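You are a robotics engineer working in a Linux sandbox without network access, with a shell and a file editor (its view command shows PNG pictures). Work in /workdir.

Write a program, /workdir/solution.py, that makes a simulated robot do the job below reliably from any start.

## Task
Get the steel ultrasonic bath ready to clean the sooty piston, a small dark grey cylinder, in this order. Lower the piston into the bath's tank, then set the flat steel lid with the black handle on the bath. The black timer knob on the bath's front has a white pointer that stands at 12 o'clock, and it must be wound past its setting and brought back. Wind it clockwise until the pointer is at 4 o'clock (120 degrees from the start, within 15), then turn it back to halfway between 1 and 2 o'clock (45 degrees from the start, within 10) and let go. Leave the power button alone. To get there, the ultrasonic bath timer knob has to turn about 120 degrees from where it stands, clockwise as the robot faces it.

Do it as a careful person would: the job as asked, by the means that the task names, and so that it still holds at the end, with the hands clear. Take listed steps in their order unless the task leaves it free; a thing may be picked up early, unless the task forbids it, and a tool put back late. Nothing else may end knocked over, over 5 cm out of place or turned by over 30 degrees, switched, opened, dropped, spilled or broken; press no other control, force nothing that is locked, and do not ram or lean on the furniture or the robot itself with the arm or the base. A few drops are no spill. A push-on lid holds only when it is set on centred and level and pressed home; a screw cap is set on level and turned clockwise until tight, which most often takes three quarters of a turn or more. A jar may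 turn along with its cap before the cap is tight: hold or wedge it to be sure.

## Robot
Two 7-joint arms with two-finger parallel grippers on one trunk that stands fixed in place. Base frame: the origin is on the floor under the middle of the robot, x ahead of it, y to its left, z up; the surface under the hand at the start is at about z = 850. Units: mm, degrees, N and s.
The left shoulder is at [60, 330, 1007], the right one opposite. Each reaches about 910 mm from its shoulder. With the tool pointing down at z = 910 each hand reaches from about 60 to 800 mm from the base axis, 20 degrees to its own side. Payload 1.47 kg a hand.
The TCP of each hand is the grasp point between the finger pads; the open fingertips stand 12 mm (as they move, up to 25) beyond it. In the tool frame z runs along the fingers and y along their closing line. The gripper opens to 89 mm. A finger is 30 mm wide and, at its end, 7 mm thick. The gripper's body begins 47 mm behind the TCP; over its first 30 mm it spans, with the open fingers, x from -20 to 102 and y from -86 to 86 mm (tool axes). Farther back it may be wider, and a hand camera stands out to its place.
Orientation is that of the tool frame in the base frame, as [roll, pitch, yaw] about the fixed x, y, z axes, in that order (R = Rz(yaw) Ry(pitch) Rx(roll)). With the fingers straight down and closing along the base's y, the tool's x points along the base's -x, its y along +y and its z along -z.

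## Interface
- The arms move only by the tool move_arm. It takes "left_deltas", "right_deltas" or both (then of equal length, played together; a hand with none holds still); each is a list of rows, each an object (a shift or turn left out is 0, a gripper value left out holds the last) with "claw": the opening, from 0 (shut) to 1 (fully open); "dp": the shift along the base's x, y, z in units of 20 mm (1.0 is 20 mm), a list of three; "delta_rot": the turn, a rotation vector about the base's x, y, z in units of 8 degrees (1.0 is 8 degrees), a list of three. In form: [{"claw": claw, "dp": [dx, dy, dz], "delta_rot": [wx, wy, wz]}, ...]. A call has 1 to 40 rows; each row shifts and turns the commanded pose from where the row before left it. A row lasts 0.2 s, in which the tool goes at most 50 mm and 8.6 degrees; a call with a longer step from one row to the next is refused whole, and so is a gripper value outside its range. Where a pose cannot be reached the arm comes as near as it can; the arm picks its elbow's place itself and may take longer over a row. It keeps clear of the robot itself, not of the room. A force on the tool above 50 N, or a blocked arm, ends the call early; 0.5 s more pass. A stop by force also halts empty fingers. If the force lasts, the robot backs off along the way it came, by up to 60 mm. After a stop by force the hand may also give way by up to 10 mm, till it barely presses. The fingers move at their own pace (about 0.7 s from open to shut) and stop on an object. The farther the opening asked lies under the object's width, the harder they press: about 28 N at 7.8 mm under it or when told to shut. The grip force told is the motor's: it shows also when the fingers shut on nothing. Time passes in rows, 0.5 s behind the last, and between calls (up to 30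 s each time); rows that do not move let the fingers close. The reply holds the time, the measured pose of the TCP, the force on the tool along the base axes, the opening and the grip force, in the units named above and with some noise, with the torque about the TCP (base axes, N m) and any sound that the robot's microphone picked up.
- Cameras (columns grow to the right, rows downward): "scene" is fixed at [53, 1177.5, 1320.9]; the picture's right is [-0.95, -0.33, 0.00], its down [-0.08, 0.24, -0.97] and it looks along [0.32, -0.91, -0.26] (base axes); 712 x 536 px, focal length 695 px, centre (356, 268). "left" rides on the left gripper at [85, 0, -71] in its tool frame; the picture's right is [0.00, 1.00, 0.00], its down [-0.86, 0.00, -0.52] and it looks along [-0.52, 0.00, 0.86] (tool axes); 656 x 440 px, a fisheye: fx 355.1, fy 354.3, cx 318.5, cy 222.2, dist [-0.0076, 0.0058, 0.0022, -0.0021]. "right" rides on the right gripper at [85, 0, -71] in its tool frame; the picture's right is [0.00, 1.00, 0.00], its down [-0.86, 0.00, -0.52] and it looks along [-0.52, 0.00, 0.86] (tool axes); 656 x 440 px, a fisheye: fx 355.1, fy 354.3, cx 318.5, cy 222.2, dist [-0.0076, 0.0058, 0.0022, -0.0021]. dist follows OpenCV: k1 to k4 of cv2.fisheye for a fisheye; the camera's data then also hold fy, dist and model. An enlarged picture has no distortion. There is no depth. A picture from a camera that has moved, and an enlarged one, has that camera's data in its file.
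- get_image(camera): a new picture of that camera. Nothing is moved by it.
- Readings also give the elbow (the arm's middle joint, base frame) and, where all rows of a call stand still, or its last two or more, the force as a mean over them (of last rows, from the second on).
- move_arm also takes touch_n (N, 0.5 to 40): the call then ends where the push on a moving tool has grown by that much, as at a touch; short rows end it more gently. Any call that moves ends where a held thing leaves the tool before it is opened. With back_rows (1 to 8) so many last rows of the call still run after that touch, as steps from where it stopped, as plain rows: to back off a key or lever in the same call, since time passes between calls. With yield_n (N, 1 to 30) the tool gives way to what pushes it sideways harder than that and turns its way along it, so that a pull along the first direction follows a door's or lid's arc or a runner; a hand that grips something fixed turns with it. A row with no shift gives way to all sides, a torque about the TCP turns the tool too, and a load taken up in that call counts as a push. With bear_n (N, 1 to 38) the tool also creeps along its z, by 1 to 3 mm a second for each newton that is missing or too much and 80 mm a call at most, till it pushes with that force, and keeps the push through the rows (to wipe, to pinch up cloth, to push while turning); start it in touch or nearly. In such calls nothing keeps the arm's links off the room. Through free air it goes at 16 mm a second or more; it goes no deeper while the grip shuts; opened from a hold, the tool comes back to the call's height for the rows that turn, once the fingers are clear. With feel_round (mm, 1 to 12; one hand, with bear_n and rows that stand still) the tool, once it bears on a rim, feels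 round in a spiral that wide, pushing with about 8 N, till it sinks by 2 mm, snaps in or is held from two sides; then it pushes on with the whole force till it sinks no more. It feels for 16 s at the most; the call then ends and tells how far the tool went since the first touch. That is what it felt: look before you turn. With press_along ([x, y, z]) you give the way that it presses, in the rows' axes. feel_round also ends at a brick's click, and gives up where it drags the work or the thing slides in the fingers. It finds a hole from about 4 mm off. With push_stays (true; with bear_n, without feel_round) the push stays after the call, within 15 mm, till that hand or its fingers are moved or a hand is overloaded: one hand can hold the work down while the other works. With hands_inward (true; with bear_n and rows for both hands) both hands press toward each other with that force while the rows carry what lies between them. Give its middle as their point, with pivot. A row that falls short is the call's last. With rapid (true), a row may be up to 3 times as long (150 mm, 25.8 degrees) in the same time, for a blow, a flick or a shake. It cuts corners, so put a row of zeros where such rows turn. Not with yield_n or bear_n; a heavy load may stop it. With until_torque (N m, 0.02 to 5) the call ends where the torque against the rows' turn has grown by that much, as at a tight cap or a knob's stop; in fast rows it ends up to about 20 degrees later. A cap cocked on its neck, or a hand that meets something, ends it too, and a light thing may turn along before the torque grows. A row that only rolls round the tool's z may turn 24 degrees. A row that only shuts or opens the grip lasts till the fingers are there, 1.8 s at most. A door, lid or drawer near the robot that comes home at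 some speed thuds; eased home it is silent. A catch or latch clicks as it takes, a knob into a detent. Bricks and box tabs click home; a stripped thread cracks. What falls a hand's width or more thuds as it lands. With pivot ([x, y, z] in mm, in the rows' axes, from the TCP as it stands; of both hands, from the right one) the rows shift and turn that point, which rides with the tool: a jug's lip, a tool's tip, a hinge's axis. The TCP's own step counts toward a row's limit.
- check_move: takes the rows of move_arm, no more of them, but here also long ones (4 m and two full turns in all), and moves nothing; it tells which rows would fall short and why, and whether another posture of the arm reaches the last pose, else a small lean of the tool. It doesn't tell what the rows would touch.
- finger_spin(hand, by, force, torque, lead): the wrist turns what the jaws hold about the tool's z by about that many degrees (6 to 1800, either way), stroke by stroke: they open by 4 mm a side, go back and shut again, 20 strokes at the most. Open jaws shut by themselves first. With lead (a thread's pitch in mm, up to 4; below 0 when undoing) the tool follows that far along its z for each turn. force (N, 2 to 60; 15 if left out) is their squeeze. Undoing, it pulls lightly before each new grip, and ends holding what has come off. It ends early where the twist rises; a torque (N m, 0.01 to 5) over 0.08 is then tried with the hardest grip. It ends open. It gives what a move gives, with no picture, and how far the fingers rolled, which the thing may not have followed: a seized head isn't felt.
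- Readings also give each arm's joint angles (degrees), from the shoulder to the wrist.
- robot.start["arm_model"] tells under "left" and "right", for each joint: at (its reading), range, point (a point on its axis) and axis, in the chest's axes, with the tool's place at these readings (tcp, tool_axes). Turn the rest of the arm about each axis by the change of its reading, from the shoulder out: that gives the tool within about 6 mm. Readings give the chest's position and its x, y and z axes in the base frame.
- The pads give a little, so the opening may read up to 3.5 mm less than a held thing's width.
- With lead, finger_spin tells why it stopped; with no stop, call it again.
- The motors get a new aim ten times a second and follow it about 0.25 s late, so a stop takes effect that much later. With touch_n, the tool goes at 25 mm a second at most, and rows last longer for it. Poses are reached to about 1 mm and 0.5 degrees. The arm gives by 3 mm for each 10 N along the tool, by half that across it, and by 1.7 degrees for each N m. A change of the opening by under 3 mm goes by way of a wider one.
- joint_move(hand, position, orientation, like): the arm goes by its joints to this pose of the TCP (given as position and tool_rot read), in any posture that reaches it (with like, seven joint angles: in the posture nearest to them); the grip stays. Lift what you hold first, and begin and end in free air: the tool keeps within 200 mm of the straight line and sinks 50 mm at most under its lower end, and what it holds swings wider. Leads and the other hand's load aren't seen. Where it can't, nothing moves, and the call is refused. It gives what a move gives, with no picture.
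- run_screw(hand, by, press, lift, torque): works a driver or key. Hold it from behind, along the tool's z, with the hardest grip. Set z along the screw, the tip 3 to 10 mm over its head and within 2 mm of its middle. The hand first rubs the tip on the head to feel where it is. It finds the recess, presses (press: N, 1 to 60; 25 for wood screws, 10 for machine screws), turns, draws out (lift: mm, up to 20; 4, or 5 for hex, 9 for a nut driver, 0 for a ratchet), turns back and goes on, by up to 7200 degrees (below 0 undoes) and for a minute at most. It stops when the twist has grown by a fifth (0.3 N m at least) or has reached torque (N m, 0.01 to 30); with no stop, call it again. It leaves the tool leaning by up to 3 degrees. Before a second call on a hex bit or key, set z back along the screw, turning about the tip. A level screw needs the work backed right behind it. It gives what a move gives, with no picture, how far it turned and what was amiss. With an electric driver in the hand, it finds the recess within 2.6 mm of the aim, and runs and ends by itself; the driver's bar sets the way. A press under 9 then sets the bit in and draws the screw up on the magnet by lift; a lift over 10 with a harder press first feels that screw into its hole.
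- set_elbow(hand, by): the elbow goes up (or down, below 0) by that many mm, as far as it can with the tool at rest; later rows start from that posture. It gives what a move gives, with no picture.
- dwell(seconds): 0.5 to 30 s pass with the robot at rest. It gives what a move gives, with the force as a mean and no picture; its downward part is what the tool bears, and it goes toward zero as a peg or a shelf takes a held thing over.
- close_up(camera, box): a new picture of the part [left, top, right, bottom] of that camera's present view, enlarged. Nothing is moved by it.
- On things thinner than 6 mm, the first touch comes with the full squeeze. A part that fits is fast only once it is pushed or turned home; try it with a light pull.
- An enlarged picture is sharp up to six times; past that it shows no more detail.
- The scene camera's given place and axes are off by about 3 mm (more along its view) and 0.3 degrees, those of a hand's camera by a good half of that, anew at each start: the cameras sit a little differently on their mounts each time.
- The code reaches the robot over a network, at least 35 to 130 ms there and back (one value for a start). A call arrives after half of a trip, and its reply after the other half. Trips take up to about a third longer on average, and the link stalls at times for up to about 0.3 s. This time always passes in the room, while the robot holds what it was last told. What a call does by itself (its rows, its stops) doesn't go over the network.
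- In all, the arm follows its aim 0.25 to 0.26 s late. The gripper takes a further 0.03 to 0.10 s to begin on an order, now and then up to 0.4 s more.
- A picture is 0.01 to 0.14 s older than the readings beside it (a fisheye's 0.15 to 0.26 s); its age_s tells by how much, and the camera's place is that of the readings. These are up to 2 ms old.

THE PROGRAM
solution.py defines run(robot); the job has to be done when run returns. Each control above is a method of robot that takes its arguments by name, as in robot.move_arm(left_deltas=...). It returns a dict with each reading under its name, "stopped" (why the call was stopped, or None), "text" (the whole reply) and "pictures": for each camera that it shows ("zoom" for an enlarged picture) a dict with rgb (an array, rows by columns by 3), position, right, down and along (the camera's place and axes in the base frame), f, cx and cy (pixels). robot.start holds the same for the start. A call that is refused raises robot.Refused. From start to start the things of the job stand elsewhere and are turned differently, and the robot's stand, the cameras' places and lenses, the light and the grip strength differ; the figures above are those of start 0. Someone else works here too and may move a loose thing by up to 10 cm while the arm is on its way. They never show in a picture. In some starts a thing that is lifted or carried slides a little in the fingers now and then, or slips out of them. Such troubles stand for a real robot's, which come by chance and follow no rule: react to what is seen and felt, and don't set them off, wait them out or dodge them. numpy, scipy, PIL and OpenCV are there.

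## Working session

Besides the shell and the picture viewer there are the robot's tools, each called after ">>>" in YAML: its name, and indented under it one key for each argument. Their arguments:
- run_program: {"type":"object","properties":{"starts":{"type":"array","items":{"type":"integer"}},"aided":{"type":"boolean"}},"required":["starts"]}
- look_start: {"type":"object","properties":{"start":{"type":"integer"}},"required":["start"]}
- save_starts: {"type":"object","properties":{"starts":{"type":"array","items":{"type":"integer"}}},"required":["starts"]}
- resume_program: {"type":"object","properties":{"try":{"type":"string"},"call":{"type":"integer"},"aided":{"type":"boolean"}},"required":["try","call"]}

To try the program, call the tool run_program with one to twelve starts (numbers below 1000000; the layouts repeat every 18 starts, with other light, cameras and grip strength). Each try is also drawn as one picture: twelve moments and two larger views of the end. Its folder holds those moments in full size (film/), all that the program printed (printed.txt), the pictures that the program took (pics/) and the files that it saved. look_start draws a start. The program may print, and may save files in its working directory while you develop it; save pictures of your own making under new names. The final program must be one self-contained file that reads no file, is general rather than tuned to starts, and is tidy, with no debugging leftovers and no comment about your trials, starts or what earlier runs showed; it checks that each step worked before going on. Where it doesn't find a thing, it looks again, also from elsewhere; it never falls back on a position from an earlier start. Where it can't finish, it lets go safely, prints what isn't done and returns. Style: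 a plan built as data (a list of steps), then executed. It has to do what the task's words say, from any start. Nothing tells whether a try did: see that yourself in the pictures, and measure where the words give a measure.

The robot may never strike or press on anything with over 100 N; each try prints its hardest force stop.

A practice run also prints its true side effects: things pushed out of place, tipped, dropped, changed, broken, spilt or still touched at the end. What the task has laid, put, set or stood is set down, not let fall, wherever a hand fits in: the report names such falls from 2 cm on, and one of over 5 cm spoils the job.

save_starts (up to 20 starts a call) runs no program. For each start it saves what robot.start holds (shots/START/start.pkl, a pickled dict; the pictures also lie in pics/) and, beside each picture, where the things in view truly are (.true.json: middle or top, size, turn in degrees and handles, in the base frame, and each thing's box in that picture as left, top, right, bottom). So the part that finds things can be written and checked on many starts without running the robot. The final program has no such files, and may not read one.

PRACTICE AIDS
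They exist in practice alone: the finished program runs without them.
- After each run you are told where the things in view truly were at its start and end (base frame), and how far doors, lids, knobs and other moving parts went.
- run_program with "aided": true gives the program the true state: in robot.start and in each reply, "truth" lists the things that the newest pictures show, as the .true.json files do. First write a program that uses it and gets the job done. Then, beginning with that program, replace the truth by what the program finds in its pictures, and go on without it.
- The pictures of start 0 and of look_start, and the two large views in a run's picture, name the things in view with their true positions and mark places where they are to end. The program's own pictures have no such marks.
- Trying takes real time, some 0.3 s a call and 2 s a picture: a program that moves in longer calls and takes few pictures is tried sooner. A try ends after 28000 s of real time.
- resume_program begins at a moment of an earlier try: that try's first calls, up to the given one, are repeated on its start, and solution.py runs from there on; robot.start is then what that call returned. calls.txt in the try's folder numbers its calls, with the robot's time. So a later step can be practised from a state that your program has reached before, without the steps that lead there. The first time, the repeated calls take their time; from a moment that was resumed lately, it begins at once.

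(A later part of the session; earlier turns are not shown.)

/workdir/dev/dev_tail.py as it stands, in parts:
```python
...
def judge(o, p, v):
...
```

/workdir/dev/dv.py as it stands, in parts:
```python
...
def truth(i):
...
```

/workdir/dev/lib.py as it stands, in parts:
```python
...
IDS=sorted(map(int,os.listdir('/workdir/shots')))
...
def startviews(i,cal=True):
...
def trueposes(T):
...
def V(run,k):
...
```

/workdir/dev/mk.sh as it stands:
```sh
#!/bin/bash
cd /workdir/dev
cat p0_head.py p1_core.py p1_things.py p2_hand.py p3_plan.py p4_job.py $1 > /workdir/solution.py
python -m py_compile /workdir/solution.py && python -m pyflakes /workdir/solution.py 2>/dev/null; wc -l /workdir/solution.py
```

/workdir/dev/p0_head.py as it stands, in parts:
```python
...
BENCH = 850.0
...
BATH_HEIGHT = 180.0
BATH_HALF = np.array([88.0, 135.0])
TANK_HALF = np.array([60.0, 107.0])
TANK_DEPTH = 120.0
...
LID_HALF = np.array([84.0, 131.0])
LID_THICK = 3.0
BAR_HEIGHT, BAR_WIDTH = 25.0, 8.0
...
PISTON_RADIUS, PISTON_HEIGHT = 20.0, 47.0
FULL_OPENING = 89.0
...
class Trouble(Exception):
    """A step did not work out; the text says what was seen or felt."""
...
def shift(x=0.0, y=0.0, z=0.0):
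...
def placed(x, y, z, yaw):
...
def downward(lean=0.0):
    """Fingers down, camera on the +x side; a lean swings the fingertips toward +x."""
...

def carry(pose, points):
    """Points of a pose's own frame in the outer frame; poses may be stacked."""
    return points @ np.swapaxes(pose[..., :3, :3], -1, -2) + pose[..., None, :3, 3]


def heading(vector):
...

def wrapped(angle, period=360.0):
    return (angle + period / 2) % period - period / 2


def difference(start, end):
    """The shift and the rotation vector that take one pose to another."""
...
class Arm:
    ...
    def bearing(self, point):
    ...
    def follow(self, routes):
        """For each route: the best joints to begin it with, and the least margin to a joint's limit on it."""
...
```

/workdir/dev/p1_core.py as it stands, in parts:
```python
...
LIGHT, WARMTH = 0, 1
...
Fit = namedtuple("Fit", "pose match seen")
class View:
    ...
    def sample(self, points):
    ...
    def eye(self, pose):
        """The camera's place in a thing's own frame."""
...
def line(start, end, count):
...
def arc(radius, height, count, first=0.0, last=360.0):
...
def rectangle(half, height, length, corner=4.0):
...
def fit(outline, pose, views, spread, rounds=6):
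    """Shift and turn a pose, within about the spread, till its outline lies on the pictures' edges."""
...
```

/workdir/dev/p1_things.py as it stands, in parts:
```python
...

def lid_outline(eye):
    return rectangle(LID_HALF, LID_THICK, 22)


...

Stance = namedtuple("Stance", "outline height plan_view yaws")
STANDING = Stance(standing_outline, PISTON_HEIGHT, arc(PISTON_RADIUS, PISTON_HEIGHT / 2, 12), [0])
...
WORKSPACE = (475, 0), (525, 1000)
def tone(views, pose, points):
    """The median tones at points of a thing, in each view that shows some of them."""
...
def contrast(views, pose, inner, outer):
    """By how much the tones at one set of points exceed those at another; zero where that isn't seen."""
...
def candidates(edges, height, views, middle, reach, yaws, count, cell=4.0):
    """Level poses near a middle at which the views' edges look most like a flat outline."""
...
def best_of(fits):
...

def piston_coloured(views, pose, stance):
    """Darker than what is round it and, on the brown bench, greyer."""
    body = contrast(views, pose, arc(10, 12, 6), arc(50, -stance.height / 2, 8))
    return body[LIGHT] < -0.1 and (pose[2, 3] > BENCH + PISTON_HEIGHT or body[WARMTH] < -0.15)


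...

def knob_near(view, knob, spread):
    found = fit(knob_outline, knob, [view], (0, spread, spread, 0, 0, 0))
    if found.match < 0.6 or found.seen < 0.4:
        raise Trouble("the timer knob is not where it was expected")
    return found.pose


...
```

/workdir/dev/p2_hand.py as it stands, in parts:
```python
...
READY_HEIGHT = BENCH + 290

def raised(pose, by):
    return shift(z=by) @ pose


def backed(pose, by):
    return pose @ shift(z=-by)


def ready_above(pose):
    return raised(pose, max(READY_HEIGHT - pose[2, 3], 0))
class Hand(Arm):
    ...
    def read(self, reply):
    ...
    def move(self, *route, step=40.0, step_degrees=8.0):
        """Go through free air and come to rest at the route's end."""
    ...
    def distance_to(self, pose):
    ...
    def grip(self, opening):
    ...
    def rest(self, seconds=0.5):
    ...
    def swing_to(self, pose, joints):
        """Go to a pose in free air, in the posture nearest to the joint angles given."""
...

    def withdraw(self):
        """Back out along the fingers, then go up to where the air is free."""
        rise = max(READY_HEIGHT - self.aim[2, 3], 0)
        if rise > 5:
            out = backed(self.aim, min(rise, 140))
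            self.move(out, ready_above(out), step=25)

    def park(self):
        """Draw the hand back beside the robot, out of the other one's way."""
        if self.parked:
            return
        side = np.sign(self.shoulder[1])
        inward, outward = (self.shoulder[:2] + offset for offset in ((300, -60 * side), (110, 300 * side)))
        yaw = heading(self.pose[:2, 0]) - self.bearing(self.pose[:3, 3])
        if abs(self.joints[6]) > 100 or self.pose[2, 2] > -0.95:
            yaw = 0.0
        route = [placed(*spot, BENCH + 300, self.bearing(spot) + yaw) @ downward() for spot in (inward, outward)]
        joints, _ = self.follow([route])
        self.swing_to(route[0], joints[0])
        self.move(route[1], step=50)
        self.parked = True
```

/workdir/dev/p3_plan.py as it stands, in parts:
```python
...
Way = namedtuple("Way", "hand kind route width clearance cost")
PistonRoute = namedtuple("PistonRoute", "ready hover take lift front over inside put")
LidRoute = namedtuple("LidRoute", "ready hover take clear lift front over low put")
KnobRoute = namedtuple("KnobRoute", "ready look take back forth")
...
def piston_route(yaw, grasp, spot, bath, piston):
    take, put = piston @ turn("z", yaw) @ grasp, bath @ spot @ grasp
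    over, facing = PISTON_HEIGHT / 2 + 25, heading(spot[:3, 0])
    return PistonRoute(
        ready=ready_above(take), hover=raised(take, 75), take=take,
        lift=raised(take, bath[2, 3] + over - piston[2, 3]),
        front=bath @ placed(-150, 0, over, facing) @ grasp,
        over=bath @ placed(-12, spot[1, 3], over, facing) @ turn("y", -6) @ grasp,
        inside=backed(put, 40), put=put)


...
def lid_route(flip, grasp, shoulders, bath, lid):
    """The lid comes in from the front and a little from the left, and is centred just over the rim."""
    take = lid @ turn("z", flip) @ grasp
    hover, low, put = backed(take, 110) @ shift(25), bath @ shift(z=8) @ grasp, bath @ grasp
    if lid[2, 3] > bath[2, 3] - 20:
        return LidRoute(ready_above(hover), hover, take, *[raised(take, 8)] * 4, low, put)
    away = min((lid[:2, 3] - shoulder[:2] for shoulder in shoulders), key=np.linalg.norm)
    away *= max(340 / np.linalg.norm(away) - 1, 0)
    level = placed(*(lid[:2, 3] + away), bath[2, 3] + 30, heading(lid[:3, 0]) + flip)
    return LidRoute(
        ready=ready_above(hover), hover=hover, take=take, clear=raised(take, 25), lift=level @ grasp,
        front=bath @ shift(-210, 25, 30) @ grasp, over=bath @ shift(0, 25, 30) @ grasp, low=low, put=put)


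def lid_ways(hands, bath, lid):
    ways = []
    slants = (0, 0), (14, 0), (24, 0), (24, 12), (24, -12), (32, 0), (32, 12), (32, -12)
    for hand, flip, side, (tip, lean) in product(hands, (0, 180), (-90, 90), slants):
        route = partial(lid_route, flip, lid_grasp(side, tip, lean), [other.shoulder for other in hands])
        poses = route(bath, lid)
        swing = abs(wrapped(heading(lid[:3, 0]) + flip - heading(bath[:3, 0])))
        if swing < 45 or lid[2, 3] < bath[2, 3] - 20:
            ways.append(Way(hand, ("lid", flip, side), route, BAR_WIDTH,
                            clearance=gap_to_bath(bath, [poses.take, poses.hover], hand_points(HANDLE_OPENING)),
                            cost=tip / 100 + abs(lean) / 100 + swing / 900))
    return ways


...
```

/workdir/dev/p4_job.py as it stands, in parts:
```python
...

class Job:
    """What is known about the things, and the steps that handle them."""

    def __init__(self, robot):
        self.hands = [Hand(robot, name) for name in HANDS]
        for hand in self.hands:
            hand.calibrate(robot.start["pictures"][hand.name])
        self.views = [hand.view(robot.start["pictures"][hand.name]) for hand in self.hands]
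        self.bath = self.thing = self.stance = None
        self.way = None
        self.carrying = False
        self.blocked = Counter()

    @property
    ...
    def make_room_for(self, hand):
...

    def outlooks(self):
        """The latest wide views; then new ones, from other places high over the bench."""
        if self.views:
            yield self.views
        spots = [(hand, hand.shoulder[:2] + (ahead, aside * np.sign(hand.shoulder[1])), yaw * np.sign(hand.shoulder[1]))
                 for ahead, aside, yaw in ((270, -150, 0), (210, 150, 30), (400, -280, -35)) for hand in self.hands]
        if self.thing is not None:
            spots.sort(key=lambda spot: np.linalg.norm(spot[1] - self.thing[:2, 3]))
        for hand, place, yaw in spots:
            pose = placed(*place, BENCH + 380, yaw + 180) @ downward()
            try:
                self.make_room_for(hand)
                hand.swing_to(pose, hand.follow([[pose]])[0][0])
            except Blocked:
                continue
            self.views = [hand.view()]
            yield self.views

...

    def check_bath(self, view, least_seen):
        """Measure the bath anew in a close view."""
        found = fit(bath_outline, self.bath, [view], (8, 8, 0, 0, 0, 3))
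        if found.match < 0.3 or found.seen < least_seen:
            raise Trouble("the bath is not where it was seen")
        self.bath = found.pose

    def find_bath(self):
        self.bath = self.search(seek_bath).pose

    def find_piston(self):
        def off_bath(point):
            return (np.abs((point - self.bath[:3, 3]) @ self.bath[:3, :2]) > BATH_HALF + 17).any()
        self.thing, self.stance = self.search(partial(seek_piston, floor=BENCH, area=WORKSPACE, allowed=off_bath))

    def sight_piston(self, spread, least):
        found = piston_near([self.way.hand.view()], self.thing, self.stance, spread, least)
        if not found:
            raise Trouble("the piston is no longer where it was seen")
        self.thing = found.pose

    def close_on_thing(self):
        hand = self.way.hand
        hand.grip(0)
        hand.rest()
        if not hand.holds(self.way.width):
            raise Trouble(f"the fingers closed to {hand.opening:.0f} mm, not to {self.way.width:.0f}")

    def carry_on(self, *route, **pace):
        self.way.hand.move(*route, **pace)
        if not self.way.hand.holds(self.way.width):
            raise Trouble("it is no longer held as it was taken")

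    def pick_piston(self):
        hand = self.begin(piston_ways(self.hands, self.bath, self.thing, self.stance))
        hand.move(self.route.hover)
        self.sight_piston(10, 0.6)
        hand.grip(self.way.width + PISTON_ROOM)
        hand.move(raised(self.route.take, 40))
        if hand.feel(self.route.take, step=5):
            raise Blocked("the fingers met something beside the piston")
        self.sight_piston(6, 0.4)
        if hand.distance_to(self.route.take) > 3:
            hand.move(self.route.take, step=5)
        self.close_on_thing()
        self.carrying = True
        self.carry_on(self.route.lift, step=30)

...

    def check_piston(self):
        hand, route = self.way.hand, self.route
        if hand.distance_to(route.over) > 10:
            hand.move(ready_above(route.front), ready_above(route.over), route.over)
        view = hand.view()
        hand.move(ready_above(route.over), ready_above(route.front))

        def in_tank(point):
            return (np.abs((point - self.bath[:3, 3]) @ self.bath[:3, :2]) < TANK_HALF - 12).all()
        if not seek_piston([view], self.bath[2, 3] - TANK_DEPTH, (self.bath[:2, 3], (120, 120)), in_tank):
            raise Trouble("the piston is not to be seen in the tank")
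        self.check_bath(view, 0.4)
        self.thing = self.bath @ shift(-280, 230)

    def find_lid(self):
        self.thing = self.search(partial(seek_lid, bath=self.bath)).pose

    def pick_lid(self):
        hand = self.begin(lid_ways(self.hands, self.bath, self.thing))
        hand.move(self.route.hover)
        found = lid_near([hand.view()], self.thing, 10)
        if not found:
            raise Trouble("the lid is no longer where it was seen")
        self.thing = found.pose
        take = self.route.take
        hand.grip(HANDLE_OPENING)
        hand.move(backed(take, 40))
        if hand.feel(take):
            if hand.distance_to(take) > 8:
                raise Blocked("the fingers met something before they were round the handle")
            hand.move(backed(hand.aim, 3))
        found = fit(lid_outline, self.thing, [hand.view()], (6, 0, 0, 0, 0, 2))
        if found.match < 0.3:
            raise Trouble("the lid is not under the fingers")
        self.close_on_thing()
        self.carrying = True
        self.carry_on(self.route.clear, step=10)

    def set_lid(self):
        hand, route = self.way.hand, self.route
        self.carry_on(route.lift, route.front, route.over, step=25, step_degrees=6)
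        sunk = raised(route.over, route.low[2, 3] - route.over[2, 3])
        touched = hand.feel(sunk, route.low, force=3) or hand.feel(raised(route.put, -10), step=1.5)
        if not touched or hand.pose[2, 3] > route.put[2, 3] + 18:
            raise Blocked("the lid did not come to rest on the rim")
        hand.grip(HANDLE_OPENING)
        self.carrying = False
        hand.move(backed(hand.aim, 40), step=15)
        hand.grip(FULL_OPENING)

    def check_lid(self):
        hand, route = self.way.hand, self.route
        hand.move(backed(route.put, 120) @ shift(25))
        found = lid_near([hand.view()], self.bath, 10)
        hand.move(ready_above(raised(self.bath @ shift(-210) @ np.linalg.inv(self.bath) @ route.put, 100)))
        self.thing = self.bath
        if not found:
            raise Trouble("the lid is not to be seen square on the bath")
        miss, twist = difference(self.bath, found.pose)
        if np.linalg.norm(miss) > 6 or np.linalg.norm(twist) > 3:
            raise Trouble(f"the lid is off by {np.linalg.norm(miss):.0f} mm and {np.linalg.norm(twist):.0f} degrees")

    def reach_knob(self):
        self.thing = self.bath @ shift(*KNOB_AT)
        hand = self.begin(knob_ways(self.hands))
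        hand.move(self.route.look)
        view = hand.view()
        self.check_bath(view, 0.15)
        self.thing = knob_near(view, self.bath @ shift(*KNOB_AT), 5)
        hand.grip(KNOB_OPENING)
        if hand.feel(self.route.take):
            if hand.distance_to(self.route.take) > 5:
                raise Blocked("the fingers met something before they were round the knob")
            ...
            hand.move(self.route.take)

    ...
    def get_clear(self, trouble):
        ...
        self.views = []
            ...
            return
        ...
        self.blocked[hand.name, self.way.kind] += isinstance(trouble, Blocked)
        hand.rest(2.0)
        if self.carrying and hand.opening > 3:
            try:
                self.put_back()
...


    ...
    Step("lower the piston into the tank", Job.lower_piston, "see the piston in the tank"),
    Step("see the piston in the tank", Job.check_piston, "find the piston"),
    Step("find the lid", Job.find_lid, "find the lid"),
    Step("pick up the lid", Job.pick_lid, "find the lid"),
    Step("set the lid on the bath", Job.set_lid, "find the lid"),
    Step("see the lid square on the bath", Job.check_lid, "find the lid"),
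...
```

```bash
cd /workdir/dev; cat > t13.py <<'E'
import pickle,numpy as np
np.set_printoptions(precision=2,suppress=True,linewidth=200)
R=pickle.load(open('/tmp/R.pkl','rb'))
T=[r for r in R if r[8]<5 and (r[1]=='S')==(r[0][0]=='s')]; F=[r for r in R if r[8]>40 and np.isfinite(r[4][1])]
print(np.sort([r[4][1] for r in T]))
for k in range(4):
    sc=lambda r:r[3]+2*(0.45-np.hypot(r[4][1]+.45,r[4][2]-.03)-r[5][k])
    print(k,np.sort([sc(r) for r in T])[:5],np.sort([sc(r) for r in F])[-8:])
k=1
print(len(T),len(F),'true')
for r in sorted(T,key=sc)[:6]: print(r[0],r[1],r[2],'%.2f %.2f'%(sc(r),r[3]),r[4],r[5],r[7].round())
print('false')
for r in sorted(F,key=lambda r:-sc(r))[:14]: print(r[0],r[1],r[2],'%.2f %.2f'%(sc(r),r[3]),r[4],r[5],r[7].round())
E
python t13.py
```

```text
[-0.42 -0.42 -0.41 -0.41 -0.4  -0.39 -0.36 -0.36 -0.35 -0.35 -0.35 -0.35 -0.35 -0.35 -0.35 -0.34 -0.34 -0.34 -0.34 -0.34 -0.34 -0.34 -0.34 -0.33 -0.33 -0.33 -0.33 -0.33 -0.33 -0.33 -0.33 -0.33 -0.33
 -0.32 -0.32 -0.32 -0.32 -0.32 -0.31 -0.29 -0.29 -0.29]
0 [1.24 1.25 1.29 1.3  1.31] [1.18 1.19 1.21 1.22 1.22 1.23 1.25 1.32]
1 [1.22 1.23 1.24 1.24 1.28] [1.07 1.08 1.09 1.11 1.12 1.15 1.16 1.17]
2 [1.24 1.26 1.27 1.3  1.31] [1.29 1.3  1.3  1.31 1.31 1.31 1.33 1.4 ]
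3 [1.22 1.23 1.26 1.28 1.29] [1.19 1.2  1.2  1.21 1.22 1.26 1.28 1.34]
42 2054 true
('008_start10', 8) L 4 1.22 0.52 [ 0.45 -0.4   0.02] [0.05 0.05 0.04 0.05] [-324. -477.]
('s', 18) S 0 1.23 0.83 [-0.36 -0.33  0.04] [0.09 0.13 0.06 0.1 ] [-422. -152.]
('008_start10', 6) L 4 1.24 0.53 [ 0.49 -0.41  0.02] [0.05 0.06 0.04 0.05] [-324. -476.]
('s', 32) S 0 1.24 0.78 [-0.57 -0.33  0.02] [0.08 0.1  0.09 0.11] [-175.  -91.]
('008_start10', 10) L 4 1.28 0.56 [ 0.53 -0.42  0.02] [0.05 0.06 0.05 0.05] [-324. -476.]
('008_start10', 4) L 4 1.29 0.57 [ 0.48 -0.41  0.03] [0.05 0.06 0.04 0.05] [-323. -477.]
false
('s', 46) S 1 1.17 0.67 [-0.95 -0.36  0.04] [0.08 0.11 0.08 0.12] [-151. -319.]
('008_start4', 8) S 13 1.16 0.73 [-0.98 -0.4   0.01] [0.14 0.18 0.11 0.16] [-146. -402.]
('008_start4', 10) S 14 1.15 0.73 [-0.99 -0.39  0.02] [0.14 0.18 0.11 0.16] [-149. -402.]
('008_start4', 10) S 4 1.12 0.74 [-1.05 -0.39  0.  ] [0.1  0.2  0.09 0.12] [-152. -318.]
('008_start4', 12) S 4 1.11 0.52 [-0.99 -0.41 -0.01] [0.07 0.1  0.09 0.12] [-148. -319.]
('s', 23) S 1 1.09 0.65 [-0.94 -0.35  0.01] [0.09 0.13 0.08 0.11] [-149. -320.]
('008_start0', 11) L 1 1.08 0.65 [-1.   -0.44  0.  ] [0.15 0.21 0.13 0.16] [-143. -328.]
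('008_start0', 10) L 32 1.07 0.63 [-0.95 -0.42  0.02] [0.15 0.2  0.13 0.15] [-147. -326.]
('008_start4', 13) L 22 1.05 0.78 [-0.19 -0.23  0.03] [0.08 0.1  0.08 0.09] [-146. -211.]
('008_start4', 15) L 26 1.04 0.79 [-0.19 -0.23  0.03] [0.08 0.1  0.08 0.09] [-147. -212.]
('s', 6) L 39 1.02 0.70 [-0.87 -0.44  0.  ] [0.22 0.26 0.2  0.33] [-127. -402.]
('s', 18) L 6 1.00 0.74 [-0.85 -0.42  0.  ] [0.25 0.28 0.22 0.35] [-129. -403.]
('s', 18) L 1 1.00 0.75 [-0.84 -0.42  0.  ] [0.26 0.28 0.23 0.39] [-129. -405.]
('s', 31) L 1 1.00 0.75 [-0.87 -0.41  0.01] [0.25 0.28 0.2  0.34] [-131. -402.]
```

```bash
cd /workdir/dev; cp -r /workdir/dev /workdir/dev_bak1; python - <<'E'
import re
def sub(f,a,b):
    s=open(f).read(); assert s.count(a)==1,(f,a,s.count(a)); open(f,'w').write(s.replace(a,b))
def between(f,a,b,new):
    s=open(f).read(); i=s.index(a); j=s.index(b,i); open(f,'w').write(s[:i]+new+s[j:])

# ---- head
sub('p0_head.py','''def carry(pose, points):''','''def raised(pose, by):
    return shift(z=by) @ pose


def backed(pose, by):
    return pose @ shift(z=-by)


def carry(pose, points):''')
sub('p0_head.py','''def wrapped(angle''','''def apart(pose, other):
    """The level distance between two poses."""
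    return float(np.linalg.norm(pose[:2, 3] - other[:2, 3]))


def within(pose, frame, half):
    return bool((np.abs((pose[:3, 3] - frame[:3, 3]) @ frame[:3, :2]) < half).all())


def wrapped(angle''')
sub('p2_hand.py','''def raised(pose, by):
    return shift(z=by) @ pose


def backed(pose, by):
    return pose @ shift(z=-by)


''','')

# ---- things
sub('p1_things.py','''def lid_outline(eye):
    return rectangle(LID_HALF, LID_THICK, 22)
''','''PLATE = rectangle(LID_HALF, LID_THICK, 22)
BAR = line((0, -28, BAR_HEIGHT - 1.5), (0, 28, BAR_HEIGHT - 1.5), 4)


def lid_outline(eye):
    across = np.cross((0, 1, 0), eye - BAR[0, 0])
    across *= 3.4 / np.linalg.norm(across)
    return np.vstack([PLATE, BAR + across, BAR - across])
''')
between('p1_things.py','Stance = namedtuple','# -----','''# How the piston may rest. Its light is the range of its log brightness, relative to the bench's.
Stance = namedtuple("Stance", "outline height plan_view yaws light")
STANDING = Stance(standing_outline, PISTON_HEIGHT, arc(PISTON_RADIUS, PISTON_HEIGHT / 2, 12), [0], (-0.7, 0.0))
LYING = Stance(lying_outline, 2 * PISTON_RADIUS, rectangle((PISTON_RADIUS, PISTON_HEIGHT / 2), 4, 10, 0),
               range(-90, 90, 10), (-0.7, 0.6))
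GREY_ON_BROWN = np.array([-0.45, 0.03])


''')
between('p1_things.py','def piston_coloured','def knob_near','''def piston_colours(views, pose, stance):
    """How well the colours fit a grey thing with brown bench all round it: about 0.5 if well, else less."""
    ratings = []
    ground = np.vstack([arc(radius, -stance.height / 2, 8) for radius in (45, 65, 85)])
    for view, bench, body in zip(views, tone(views, pose, ground), tone(views, pose, arc(10, 12, 6))):
        ring = view.sample(carry(pose, 1.5 * stance.outline(view.eye(pose) / 1.5))) - bench
        clutter = np.linalg.norm(ring[np.isfinite(ring[..., 0])][:, 1:], axis=1)
        if len(clutter) and np.isfinite(body[LIGHT]):
            light, tint = (body - bench)[LIGHT], (body - bench)[1:]
            ratings.append(0.9 - 2 * (np.linalg.norm(tint - GREY_ON_BROWN) + min(np.percentile(clutter, 80), 0.25)
                                      + abs(light - np.clip(light, *stance.light))))
    return np.mean(ratings) if ratings else -1.0


def piston_near(views, pose, stance, spread, rise=0.0):
    """The piston's outline near a pose. In close views, a free rise takes up the camera's error in height."""
    found = fit(stance.outline, pose, views, (spread, spread, rise, 0, 0, 2 * spread * (stance is LYING)), 7)
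    return Fit(raised(found.pose, pose[2, 3] - found.pose[2, 3]), found.match * (found.seen > 0.6), found.seen)


def seek_piston(views, floor, area, rate, least):
    """The piston and its stance on a floor: where the outline's match and a further rating add up best."""
    sightings = []
    for stance in (STANDING, LYING):
        for pose in candidates(stance.plan_view, floor + stance.height / 2, views, *area, stance.yaws, 30, 3.0):
            if rate(views, pose, stance) > least - 1.1:
                found = piston_near(views, pose, stance, 8)
                sightings.append((found.match + rate(views, found.pose, stance), found.pose, stance))
    score, *best = max(sightings, key=lambda sighting: sighting[0], default=[0])
    return best if score > least else None


def lid_near(views, pose, spread):
    """The lid, if it is near this pose: as level as that or, on the bench, propped up on something."""
    on_bath = pose[2, 3] > BENCH + BATH_HEIGHT - 20
    found = fit(lid_outline, pose, views, (spread, spread, 0, 0, 0, 3))
    if 0.3 < found.match < 0.9 and not on_bath:
        propped = found
        for _ in range(2):
            propped = fit(lid_outline, propped.pose, views, (8, 8, 12, 5, 5, 2), 7)
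        if propped.match > found.match + 0.1 and propped.pose[2, 3] > BENCH:
            found = propped
    has_handle = contrast(views, found.pose, BAR, rectangle((30, 55), LID_THICK, 20))[LIGHT] < -0.08
    return found if found.match > (0.6 if on_bath else 0.75) and found.seen > 0.55 and has_handle else None


def seek_lid(views, bath):
    """The lid, on the bench or on the bath."""
    poses = candidates(PLATE, BENCH, views, *WORKSPACE, range(-90, 90, 3), 4)
    poses += candidates(PLATE, bath[2, 3], views, bath[:2, 3], (90, 90), range(-90, 90, 3), 2)
    return best_of(lid_near(views, pose, 8) for pose in poses)


''')

# ---- hand
between('p2_hand.py','    def withdraw(self):','    def park(self):','''    def withdraw(self):
        """Back out along the fingers, then go up and toward the shoulder, to where the air is free."""
        rise = READY_HEIGHT - self.aim[2, 3]
        if rise > 5:
            out = backed(self.aim, min(rise, 140))
            reach = out[:2, 3] - self.shoulder[:2]
            self.move(out, shift(*reach * min(480 / np.linalg.norm(reach) - 1, 0)) @ ready_above(out), step=25)

    def outlook(self, point):
        """A pose high over the bench from which the camera sees a point clear of the fingers."""
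        reach = np.linalg.norm(point[:2] - self.shoulder[:2])
        out, height = np.clip(reach - 60, 280, 470), BENCH + 370
        lean = np.clip(heading((height + 90 - point[2], reach - out - 55)) + 18, 0, 55)
        return placed(*self.shoulder[:2], height, self.bearing(point)) @ shift(out) @ downward(lean)

''')

# ---- plan
sub('p3_plan.py','"ready hover take lift front over inside put")','"ready hover take lift front over inside put away")')
sub('p3_plan.py','"ready hover take clear lift front over low put")','"ready hover take clear lift front over low put out look")')
sub('p3_plan.py','''    return PistonRoute(
''','''    front = bath @ placed(-150, 0, over, facing) @ grasp
    return PistonRoute(
''')
sub('p3_plan.py','''        lift=raised(take, bath[2, 3] + over - piston[2, 3]),
        front=bath @ placed(-150, 0, over, facing) @ grasp,
''','''        lift=raised(take, bath[2, 3] + over - piston[2, 3]), front=front,
''')
sub('p3_plan.py','inside=backed(put, 40), put=put)','inside=backed(put, 40), put=put, away=ready_above(front))')
between('p3_plan.py','    hover, low, put = backed','    away = min','''    hover, put = backed(take, 110) @ shift(25), bath @ grasp
    ending = raised(put, 8), put, backed(put, 40), bath @ shift(-110, 0, 115) @ grasp @ shift(25)
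    if lid[2, 3] > bath[2, 3] - 20:
        return LidRoute(ready_above(hover), hover, take, *[raised(take, 8)] * 4, *ending)
''')
between('p3_plan.py','''    return LidRoute(
        ready=''','def lid_ways','''    return LidRoute(ready_above(hover), hover, take, raised(take, 25), level @ grasp,
                    bath @ shift(-210, 25, 30) @ grasp, bath @ shift(0, 25, 30) @ grasp, *ending)


''')

# ---- job
sub('p4_job.py','''        self.way = None
        self.carrying = False
        self.blocked = Counter()
''','''        self.way = self.last_known = None
        self.carrying = False
        self.blocked = Counter()
        self.mistaken = []
''')
between('p4_job.py','    def outlooks(self):','    def check_bath','''    def outlooks(self, places):
        """The latest wide views; then new ones, of the places given and of every part of the bench."""
        if self.views:
            yield self.views
        parts = [shift(x, y, BENCH) for x, y in BENCH_PARTS]
        if places:
            parts.sort(key=partial(apart, places[0]))
        for place in places + parts:
            point = place[:3, 3]
            for hand in sorted(self.hands, key=lambda hand: np.linalg.norm(point - hand.shoulder) + 120 * hand.parked):
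                pose = hand.outlook(point)
                try:
                    self.make_room_for(hand)
                    hand.swing_to(pose, hand.follow([[pose]])[0][0])
                except Blocked:
                    continue
                hand.rest()
                self.views = [hand.view()]
                yield self.views
                break

    def search(self, seek, *places):
        for views in self.outlooks([place for place in places if place is not None]):
            found = seek(views)
            if found:
                return found
        raise Trouble("it is not to be seen from any side")

''')
between('p4_job.py','    def find_bath(self):','    def close_on_thing','''    def find_bath(self):
        front = None if self.bath is None else self.bath @ shift(-60, 0, -60)
        self.bath = self.search(seek_bath, front).pose

    def rate_on_bench(self, views, pose, stance):
        """What speaks for the piston being here: its colours, and nearness to where it last was."""
        if within(pose, self.bath, BATH_HALF + 17):
            return -1.0
        doubt = 0.15 * sum(apart(pose, spot) < 30 for spot in self.mistaken)
        if self.last_known is not None:
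            doubt += np.clip((apart(pose, self.last_known) - 100) / 1500, 0, 0.15)
        return piston_colours(views, pose, stance) - doubt

    def rate_in_tank(self, views, pose, stance):
        return 0.0 if within(pose, self.bath, TANK_HALF - 12) else -1.0

    def find_piston(self):
        seek = partial(seek_piston, floor=BENCH, area=WORKSPACE, rate=self.rate_on_bench, least=1.0)
        self.thing, self.stance = self.search(seek, self.last_known)
        if self.last_known is None:
            self.last_known = self.thing

    def sight_piston(self, spread, least):
        found = piston_near([self.way.hand.view()], self.thing, self.stance, spread, rise=6)
        if found.match < least:
            self.mistaken.append(self.thing)
            raise Trouble("the piston is not where it was seen")
        self.thing = self.last_known = found.pose

''')
sub('p4_job.py','self.sight_piston(10, 0.6)','self.sight_piston(10, 0.65)')
sub('p4_job.py','self.sight_piston(6, 0.4)','self.sight_piston(6, 0.5)')
between('p4_job.py','    def check_piston(self):','    def pick_lid','''    def check_piston(self):
        hand, route = self.way.hand, self.route
        if hand.distance_to(route.over) > 10:
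            hand.move(route.away, route.over)
        view = hand.view()
        hand.move(route.away)
        self.check_bath(view, 0.4)
        tank = self.bath[:2, 3], (120, 120)
        if not seek_piston([view], self.bath[2, 3] - TANK_DEPTH, tank, self.rate_in_tank, 0.6):
            raise Trouble("the piston is not to be seen in the tank")
        self.last_known = None

    def find_lid(self):
        before_bath = self.bath @ shift(-250, 0, -BATH_HEIGHT)
        self.thing = self.last_known = self.search(
            partial(seek_lid, bath=self.bath), self.last_known, before_bath, self.bath).pose

''')
sub('p4_job.py','''        hand.move(backed(hand.aim, 40), step=15)
        hand.grip(FULL_OPENING)
''','''        self.last_known = self.bath
        hand.move(backed(hand.aim, 40), step=15)
        hand.move(route.look, step=25)
        hand.grip(FULL_OPENING)
''')
between('p4_job.py','    def check_lid(self):','    def reach_knob','''    def check_lid(self):
        found = lid_near([self.way.hand.view()], self.bath, 10)
        if not found:
            raise Trouble("the lid is not to be seen square on the bath")
        miss, twist = map(np.linalg.norm, difference(self.bath, found.pose))
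        if miss > 8 or twist > 3.5:
            raise Trouble(f"the lid is off by {miss:.0f} mm and {twist:.0f} degrees")

''')
sub('p4_job.py','''        hand.rest(2.0)
        if self.carrying and hand.opening > 3:
''','''        hand.rest()
        if self.carrying and hand.opening < 3:
            self.last_known = shift(*hand.pose[:2, 3], BENCH)
        elif self.carrying:
''')
sub('p4_job.py','Job.check_piston, "find the piston")','Job.check_piston, "find the bath")')
sub('p4_job.py','''class Job:
''','''BENCH_PARTS = [(620, 0), (330, 300), (330, -300), (600, 450), (600, -450), (250, 650), (250, -650)]


class Job:
''')
E
cat t8.py t_plan.py
```

```text
from lib import *
import glob,time
for run in ['006_start3','006_start4','006_start10']:
    names=sorted(os.path.basename(f)[:-4] for f in glob.glob(f'/workdir/runs/{run}/k_*.pkl'))
    i=int(run.split('start')[1]); b,l,p=trueposes(truth(i)); knob=b@shift(*KNOB_AT); o=[]
    for n in names:
        v=runview(run,n); t=v.truth.get('ultrasonic bath timer knob',{}).get('now')
        try: o.append('%s %.1f/%s'%(n,pointer_angle(v,knob),t))
        except Trouble as e: o.append(n+' '+str(e)[:12])
    print(o); v=runview(run,'k_look'); f=fit(bath_outline,b,[v],(5,5,0,0,0,0)); print((np.linalg.inv(b)@f.pose)[:3,3],f[1:],(np.linalg.inv(knob)@knob_near(v,knob,5))[:3,3])
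E=[]
for i in IDS:
    b,l,p=trueposes(truth(i)); vs=startviews(i); t=time.time()
    fb=seek_bath(vs); t1=time.time(); fl=seek_lid(vs,b); t2=time.time(); fp=seek_piston(vs,BENCH,WORKSPACE,lambda x:bath_gap(carry(np.linalg.inv(b),x[None]))[0]>15); t3=time.time()
    if not(fb and fl and fp) or fp[1] is LYING: print(i,bool(fb),bool(fl),fp and fp[1] is LYING); continue
    d=np.linalg.inv(b)@fb.pose; E.append([*d[:2,3],heading(d[:,0]),*(fl.pose-l)[:3,3],*(fp[0]-p)[:2,3],t1-t,t2-t1,t3-t2])
E=np.array(E); print(E.mean(0),E.std(0),np.abs(E).max(0),sep='\n')
import os; os.environ['PARTS']='p0_head p1_core p1_things p2_hand p3_plan'
from lib import *
import time,types
for i in range(18):
    r=types.SimpleNamespace(start=start(i)); H=[Hand(r,n) for n in HANDS]; b,l,p=trueposes(truth(i)); o=[]
    for ways,th in [(piston_ways(H,b,p,STANDING),p),(lid_ways(H,b,l),l),(lid_ways(H,b,b@shift(9,9)),b@shift(9,9)),(knob_ways(H),b@shift(*KNOB_AT))]+[(piston_ways(H,b,q,LYING),q) for q in [raised(p,-3.5)@turn('z',a) for a in (0,60,120)]]:
        R=ranked(ways,b,th,Counter())
        if not R: o.append('NONE'); continue
        w=R[0][0]; m=w.hand.follow([list(w.route(b,th))])[1][0]
        o.append('%s c%.0f m%.0f $%.2f n%d'%(w.hand.name[0],min(w.clearance,99),m,w.cost,len(R)))
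    print(i,' | '.join(o),flush=True)
```

```bash
cd /workdir/dev; sed -i 's/Job.set_lid, "find the lid")/Job.set_lid, "see the lid square on the bath")/' p4_job.py; ./mk.sh dev_tail.py; cat > t8.py <<'E'
import os; os.environ['PARTS']='p0_head p1_core p1_things p2_hand p3_plan p4_job'; os.environ['OMP_NUM_THREADS']='1'
from lib import *
import time,types
from multiprocessing import Pool
cv2.setNumThreads(1)
def J(b,last=None):
    j=Job.__new__(Job); j.bath=b; j.mistaken=[]; j.last_known=last; return j
def one(i):
    b,l,p=trueposes(truth(i)); vs=startviews(i); t=time.time(); j=J(b)
    fl=seek_lid(vs,b); t2=time.time(); fp=seek_piston(vs,BENCH,WORKSPACE,j.rate_on_bench,1.0); t3=time.time()
    if not(fl and fp) or fp[1] is LYING: print(i,bool(fl),fp and fp[1] is LYING,flush=True); return None
    return [*(fl.pose-l)[:3,3],fl.match,*(fp[0]-p)[:2,3],judge(standing_outline,fp[0],vs).match+piston_colours(vs,*fp),t2-t,t3-t2]
def two(a):
    v=V(*a); j=J(v.bath); t=v.truth.get('sooty piston'); fp=seek_piston([v],BENCH,WORKSPACE,j.rate_on_bench,.8)
    if fp: print(a,t and t['centre'],fp[0][:3,3],'SL'[fp[1] is LYING],'%.2f'%(judge(fp[1].outline,fp[0],[v]).match+piston_colours([v],*fp)),flush=True)
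with Pool(2) as P:
    E=np.array([e for e in P.map(one,IDS,1) if e]); print(E.mean(0),E.std(0),E.min(0),E.max(0),sep='\n')
    P.map(two,[('008_start10',k) for k in range(4,12)]+[('008_start4',k) for k in range(6,16)]+[('008_start0',k) for k in (8,9,10,11)],1)
E
time python t8.py; time python t_plan.py
```

```text
1254 /workdir/solution.py
10 False False
('008_start10', 4) [586.0, 143.0, 870.0] [584.98 143.86 870.  ] L 1.30
('008_start10', 5) [586.0, 143.0, 870.0] [592.99 157.28 873.5 ] S 1.07
('008_start10', 6) [586.0, 143.0, 870.0] [584.39 143.87 870.  ] L 1.26
('008_start10', 7) [586.0, 143.0, 870.0] [593.27 157.46 873.5 ] S 1.07
('008_start10', 9) [586.0, 143.0, 870.0] [592.96 157.08 873.5 ] S 1.06
('008_start10', 8) [586.0, 143.0, 870.0] [584.5  143.15 870.  ] L 1.24
('008_start10', 10) [586.0, 143.0, 870.0] [584.14 143.44 870.  ] L 1.29
('008_start10', 11) [586.0, 143.0, 870.0] [536.54 470.93 870.  ] L 1.02
('008_start4', 7) [778.0, -41.0, 933.0] [ 577.56 -617.17  870.  ] L 0.89
('008_start4', 6) [778.0, -41.0, 933.0] [ 609.21 -251.16  870.  ] L 0.98
('008_start4', 8) [778.0, -41.0, 933.0] [ 617.   -654.17  870.  ] L 0.89
('008_start4', 10) [778.0, -41.0, 933.0] [ 610.78 -653.97  870.  ] L 0.92
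('008_start4', 12) [778.0, -41.0, 933.0] [ 829.92 -304.8   870.  ] L 0.86
('008_start4', 13) [778.0, -41.0, 933.0] [ 605.04 -251.16  870.  ] L 1.05
('008_start4', 14) [778.0, -41.0, 933.0] [ 867.3  -319.91  870.  ] L 0.97
('008_start4', 15) [778.0, -41.0, 933.0] [ 604.88 -251.76  870.  ] L 1.04
('008_start0', 8) [674.0, 159.0, 933.0] [225.06 829.09 870.  ] L 0.88
('008_start0', 9) [674.0, 159.0, 933.0] [501.88 -48.18 870.  ] L 0.81
('008_start0', 10) [674.0, 159.0, 933.0] [ 780.57 -150.17  870.  ] L 1.09
('008_start0', 11) [674.0, 159.0, 933.0] [769.   -42.81 870.  ] L 1.06
[ 0.01 -0.27  0.    0.94 -0.93  0.53  1.41  3.29  1.88]
[1.36 1.38 0.   0.03 1.02 1.1  0.09 0.61 0.4 ]
[-2.49 -4.06  0.    0.88 -2.88 -1.83  1.24  2.48  1.32]
[2.85 3.39 0.   0.98 1.29 2.97 1.63 4.51 2.73]
0 l c14 m25 $0.13 n24 | l c99 m22 $0.02 n23 | l c33 m42 $0.14 n16 | l c12 m25 $0.00 n6 | l c9 m26 $0.16 n8 | l c9 m26 $0.17 n10 | l c9 m24 $0.13 n11
1 l c14 m58 $0.13 n20 | l c99 m20 $0.09 n17 | l c33 m42 $0.14 n16 | l c12 m26 $0.00 n6 | l c9 m56 $0.15 n6 | l c9 m53 $0.17 n6 | l c9 m58 $0.14 n8
2 l c14 m33 $0.13 n24 | l c99 m20 $0.04 n23 | l c33 m42 $0.14 n16 | l c12 m25 $0.00 n6 | l c9 m34 $0.16 n8 | l c9 m34 $0.16 n10 | l c9 m32 $0.13 n12
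3 l c7 m24 $0.21 n9 | l c99 m26 $0.32 n14 | l c36 m23 $0.24 n11 | l c12 m57 $0.00 n8 | l c4 m24 $0.26 n4 | l c8 m9 $0.18 n4 | l c4 m24 $0.23 n4
4 r c5 m25 $0.24 n14 | r c80 m32 $0.41 n12 | r c38 m37 $0.32 n10 | l c12 m63 $0.00 n8 | r c2 m25 $0.26 n2 | r c2 m25 $0.28 n3 | r c2 m25 $0.33 n4
5 l c14 m43 $0.13 n12 | l c99 m49 $0.14 n17 | l c33 m34 $0.14 n14 | l c12 m19 $0.00 n4 | l c9 m35 $0.18 n6 | l c9 m41 $0.15 n6 | l c9 m42 $0.14 n5
6 r c14 m26 $0.28 n26 | r c99 m25 $0.15 n21 | r c33 m43 $0.14 n19 | l c12 m54 $0.00 n6 | r c9 m30 $0.32 n10 | r c9 m25 $0.28 n12 | r c9 m29 $0.31 n12
7 l c14 m44 $0.13 n12 | l c99 m45 $0.21 n19 | l c33 m25 $0.14 n14 | l c12 m26 $0.00 n6 | l c9 m40 $0.16 n6 | l c9 m40 $0.16 n6 | l c9 m44 $0.13 n4
8 r c14 m20 $0.28 n25 | r c99 m52 $0.15 n30 | r c33 m44 $0.14 n19 | l c12 m55 $0.00 n6 | r c8 m24 $0.33 n9 | r c8 m24 $0.34 n9 | r c9 m14 $0.23 n8
9 l c14 m40 $0.13 n24 | l c99 m31 $0.19 n19 | l c33 m26 $0.14 n14 | l c12 m26 $0.00 n6 | l c9 m42 $0.17 n8 | l c9 m41 $0.16 n10 | l c9 m40 $0.13 n12
10 l c14 m57 $0.13 n23 | l c99 m24 $0.03 n20 | l c33 m57 $0.14 n14 | l c12 m19 $0.04 n4 | l c9 m58 $0.15 n8 | l c9 m57 $0.14 n11 | l c9 m58 $0.18 n8
11 l c14 m40 $0.13 n24 | l c99 m23 $0.02 n23 | l c33 m42 $0.14 n16 | l c12 m25 $0.00 n6 | l c9 m41 $0.16 n8 | l c9 m42 $0.17 n10 | l c9 m39 $0.13 n10
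12 r c14 m29 $0.13 n28 | r c99 m41 $0.28 n21 | r c36 m48 $0.24 n18 | l c12 m60 $0.00 n8 | r c9 m29 $0.14 n12 | r c9 m32 $0.17 n12 | r c9 m30 $0.15 n12
13 l c14 m45 $0.13 n24 | l c89 m23 $0.00 n24 | l c33 m42 $0.14 n16 | l c12 m25 $0.00 n6 | l c9 m46 $0.16 n8 | l c9 m48 $0.17 n10 | l c9 m45 $0.14 n8
14 l c10 m20 $0.17 n26 | r c80 m34 $0.23 n27 | r c33 m36 $0.14 n22 | l c12 m69 $0.00 n7 | r c4 m33 $0.23 n12 | r c9 m42 $0.17 n9 | r c9 m49 $0.22 n11
15 r c14 m21 $0.13 n38 | l c99 m27 $0.33 n17 | l c33 m33 $0.14 n22 | l c12 m45 $0.00 n8 | r c9 m23 $0.15 n14 | r c9 m24 $0.18 n13 | r c9 m23 $0.15 n16
16 l c14 m54 $0.13 n23 | l c99 m25 $0.14 n21 | l c33 m26 $0.14 n14 | l c12 m26 $0.00 n6 | l c9 m55 $0.18 n8 | l c9 m55 $0.15 n10 | l c9 m55 $0.14 n9
17 r c7 m16 $0.21 n14 | l c99 m29 $0.47 n11 | r c38 m37 $0.32 n10 | l c12 m63 $0.00 n8 | r c4 m16 $0.23 n4 | r c2 m24 $0.28 n4 | r c2 m25 $0.33 n4
real	2m3.885s
user	3m55.677s
sys	0m5.654s

real	2m34.001s
user	2m30.126s
sys	0m4.052s
```

```bash
cd /workdir/dev; sed -i 's/rate=self.rate_on_bench, least=1.0)/rate=self.rate_on_bench, least=1.05)/' p4_job.py; ./mk.sh dev_tail.py
```

```text
1254 /workdir/solution.py
```

>>> run_program:
  starts: [0,4,10]
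  aided: true

```text
start 0: the program ran to its end; ended at 415 s after 238 calls; force stops 0; side effects: none; picture: runs/009_start0/film.png
truly, at the start (base frame, mm): sooty piston middle [229.0, 7.0, 873.0], turned 47.0 degrees; bath lid middle [325.0, 492.0, 866.0], turned -105.0 degrees; ultrasonic bath middle [650.0, 160.0, 940.0], turned -90.0 degrees; ultrasonic bath timer knob middle [553.0, 126.0, 882.0], turned to 0.0 degrees (shut 0.0, open 270.0); degreaser bottle trigger middle [640.0, 9.0, 1030.0], turned to -0.0 degrees (shut 0.0, open 20.0); new spark plug middle [510.0, -30.0, 894.0], turned -90.0 degrees; brass jet block middle [350.0, -180.0, 858.0], turned -90.0 degrees; spark plug stand middle [510.0, -30.0, 861.0], turned -90.0 degrees; new air filter middle [500.0, -200.0, 877.0], turned -86.0 degrees; ultrasonic bath power button middle [559.0, 65.0, 876.0], slid to -0.0 (shut 0.0, open 2.0); degreaser bottle middle [650.0, -20.0, 962.0], turned -70.0 degrees
truly, at the end (base frame, mm): bath lid middle [325.0, 492.0, 866.0], turned -105.0 degrees; ultrasonic bath middle [650.0, 160.0, 940.0], turned -90.0 degrees; ultrasonic bath timer knob middle [553.0, 126.0, 882.0], turned to 0.0 degrees (shut 0.0, open 270.0); spare sprocket middle [350.0, -650.0, 852.0], turned -90.0 degrees; sponge middle [350.0, -500.0, 866.0]; vice jaw middle [240.0, 730.0, 920.0], slid to 0.0 (shut 0.0, open 80.0); vice screw bar middle [165.0, 730.0, 896.0], turned to 0.0 degrees (shut 0.0, open 200.0)
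truly, parts that move: ultrasonic bath timer knob turns from 0 (shut) to 270 (open) degrees: 0 at the start, 0 to 0 on the way, 0 at the end; degreaser bottle trigger turns from 0 (shut) to 20 (open) degrees: -0 at the start, -0 to -0 on the way, -0 at the end; ultrasonic bath power button slides from 0 (shut) to 2 (open) mm: -0 at the start, -0 to -0 on the way, -0 at the end; bottom third small-parts cabinet drawer slides from 0 (shut) to 125 (open) mm: 0 at the start, 0 to 0 on the way, 0 at the end; bottom second small-parts cabinet drawer slides from 0 (shut) to 125 (open) mm: 0 at the start, 0 to 0 on the way, 0 at the end; bottom right small-parts cabinet drawer slides from 0 (shut) to 125 (open) mm: 0 at the start, 0 to 0 on the way, 0 at the end; third third small-parts cabinet drawer slides from 0 (shut) to 125 (open) mm: 0 at the start, 0 to 0 on the way, 0 at the end; kitchen scale tare button slides from 0 (shut) to 2 (open) mm: -0 at the start, -0 to -0 on the way, -0 at the end
Could not pick up the piston: it slipped out of the left hand.
Could not lower the piston into the tank: it slipped out of the left hand.
Could not see the piston in the tank: the piston is not to be seen in the tank.
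Could not see the piston in the tank: the piston is not to be seen in the tank.
Could not pick up the piston: the piston is not where it was seen.
Could not pick up the piston: the piston is not where it was seen.
Could not pick up the piston: the piston is not where it was seen.
Could not find the piston: it is not to be seen from any side.
Could not find the piston: it is not to be seen from any side.
Could not pick up the piston: the piston is not where it was seen.
Not done: find the piston; pick up the piston; lower the piston into the tank; see the piston in the tank; find the lid; pick up the lid; set the lid on the bath; see the lid square on the bath; reach the timer knob; wind the knob to 4 o'clock; turn the knob back to its setting; let go of the knob.
t 415.1 None

start 4: the program ran to its end; ended at 556 s after 274 calls; force stops 0; side effects: none; picture: runs/009_start4/film.png
truly, at the start (base frame, mm): sooty piston middle [544.0, -146.0, 873.0], turned 86.0 degrees; bath lid middle [476.0, 157.0, 866.0], turned -12.0 degrees; ultrasonic bath middle [749.0, -40.0, 940.0], turned -90.0 degrees; ultrasonic bath timer knob middle [653.0, -74.0, 882.0], turned to 0.0 degrees (shut 0.0, open 270.0); brass jet block middle [450.0, -380.0, 858.0], turned -90.0 degrees; new spark plug middle [610.0, -230.0, 894.0], turned -90.0 degrees
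truly, at the end (base frame, mm): bath lid middle [752.0, -40.0, 1046.0], turned -89.0 degrees; ultrasonic bath middle [749.0, -40.0, 940.0], turned -90.0 degrees; ultrasonic bath timer knob middle [653.0, -74.0, 882.0], turned to 0.0 degrees (shut 0.0, open 270.0); vice jaw middle [340.0, 530.0, 920.0], slid to 0.0 (shut 0.0, open 80.0); vice screw bar middle [265.0, 530.0, 896.0], turned to 0.0 degrees (shut 0.0, open 200.0); sponge middle [450.0, -700.0, 866.0]
truly, parts that move: ultrasonic bath timer knob turns from 0 (shut) to 270 (open) degrees: 0 at the start, 0 to 0 on the way, 0 at the end; vice jaw slides from 0 (shut) to 80 (open) mm: 0 at the start, 0 to 0 on the way, 0 at the end; vice screw bar turns from 0 (shut) to 200 (open) degrees: 0 at the start, 0 to 0 on the way, 0 at the end; degreaser bottle trigger turns from 0 (shut) to 20 (open) degrees: -0 at the start, -0 to -0 on the way, -0 at the end; ultrasonic bath power button slides from 0 (shut) to 2 (open) mm: -0 at the start, -0 to -0 on the way, -0 at the end; kitchen scale tare button slides from 0 (shut) to 2 (open) mm: -0 at the start, -0 to -0 on the way, -0 at the end; bottom third small-parts cabinet drawer slides from 0 (shut) to 125 (open) mm: 0 at the start, 0 to 0 on the way, 0 at the end; bottom second small-parts cabinet drawer slides from 0 (shut) to 125 (open) mm: 0 at the start, 0 to 0 on the way, 0 at the end
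Could not see the lid square on the bath: the lid is not to be seen square on the bath.
Could not find the lid: it is not to be seen from any side.
Could not pick up the lid: the lid is no longer where it was seen.
Could not find the lid: it is not to be seen from any side.
Could not find the lid: it is not to be seen from any side.
Could not find the lid: it is not to be seen from any side.
Could not pick up the lid: the lid is no longer where it was seen.
Could not find the lid: it is not to be seen from any side.
Not done: find the lid; pick up the lid; set the lid on the bath; see the lid square on the bath; reach the timer knob; wind the knob to 4 o'clock; turn the knob back to its setting; let go of the knob.
t 556.3 None

start 10: the program ran to its end; ended at 278 s after 171 calls; force stops 0; side effects: none; picture: runs/009_start10/film.png
truly, at the start (base frame, mm): sooty piston middle [561.0, 161.0, 873.0], turned -23.0 degrees; bath lid middle [183.0, 607.0, 866.0], turned -20.0 degrees; ultrasonic bath middle [488.0, 714.0, 940.0], turned -45.0 degrees; ultrasonic bath timer knob middle [443.0, 622.0, 882.0], turned to 0.0 degrees (shut 0.0, open 270.0); degreaser bottle trigger middle [587.0, 600.0, 1030.0], turned to -0.0 degrees (shut 0.0, open 20.0); new spark plug middle [523.0, 481.0, 894.0], turned -45.0 degrees; ultrasonic bath power button middle [491.0, 583.0, 876.0], slid to -0.0 (shut 0.0, open 2.0); spark plug stand middle [523.0, 481.0, 861.0], turned -45.0 degrees; degreaser bottle middle [615.0, 587.0, 962.0], turned -25.0 degrees
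truly, at the end (base frame, mm): bath lid middle [489.0, 712.0, 1046.0], turned -45.0 degrees; ultrasonic bath middle [488.0, 714.0, 940.0], turned -45.0 degrees; ultrasonic bath timer knob middle [443.0, 622.0, 882.0], turned to 40.2 degrees (shut 0.0, open 270.0); degreaser bottle trigger middle [587.0, 600.0, 1030.0], turned to -0.0 degrees (shut 0.0, open 20.0); ultrasonic bath power button middle [490.0, 583.0, 876.0], slid to -0.0 (shut 0.0, open 2.0); new spark plug middle [523.0, 481.0, 894.0], turned -45.0 degrees; spark plug stand middle [523.0, 481.0, 861.0], turned -45.0 degrees; degreaser bottle middle [615.0, 587.0, 962.0], turned -25.0 degrees; spindle nut middle [376.0, 823.0, 859.0], turned -145.0 degrees; brass jet block middle [516.0, 262.0, 858.0], turned -45.0 degrees; new air filter middle [636.0, 354.0, 877.0], turned -41.0 degrees
truly, parts that move: ultrasonic bath timer knob turns from 0 (shut) to 270 (open) degrees: 0 at the start, 0 to 117.7 on the way, 40.2 at the end; degreaser bottle trigger turns from 0 (shut) to 20 (open) degrees: -0 at the start, -0 to -0 on the way, -0 at the end; ultrasonic bath power button slides from 0 (shut) to 2 (open) mm: -0 at the start, -0 to -0 on the way, -0 at the end; bottom third small-parts cabinet drawer slides from 0 (shut) to 125 (open) mm: 0 at the start, 0 to 0 on the way, 0 at the end; bottom second small-parts cabinet drawer slides from 0 (shut) to 125 (open) mm: 0 at the start, 0 to 0 on the way, 0 at the end; bottom right small-parts cabinet drawer slides from 0 (shut) to 125 (open) mm: 0 at the start, 0 to 0 on the way, 0 at the end; kitchen scale tare button slides from 0 (shut) to 2 (open) mm: -0 at the start, -0 to -0 on the way, -0 at the end; bottom left small-parts cabinet drawer slides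 from 0 (shut) to 125 (open) mm: 0 at the start, 0 to 0 on the way, 0 at the end
Could not see the lid square on the bath: the lid is not to be seen square on the bath.
Could not see the lid square on the bath: the lid is not to be seen square on the bath.
Could not see the lid square on the bath: the lid is not to be seen square on the bath.
Could not pick up the lid: the lid is no longer where it was seen.
Done: the piston is in the tank, the lid is on and the timer is set.
t 278.2 [1, 42, 82, 122, 122, 81, 43, 44]
```

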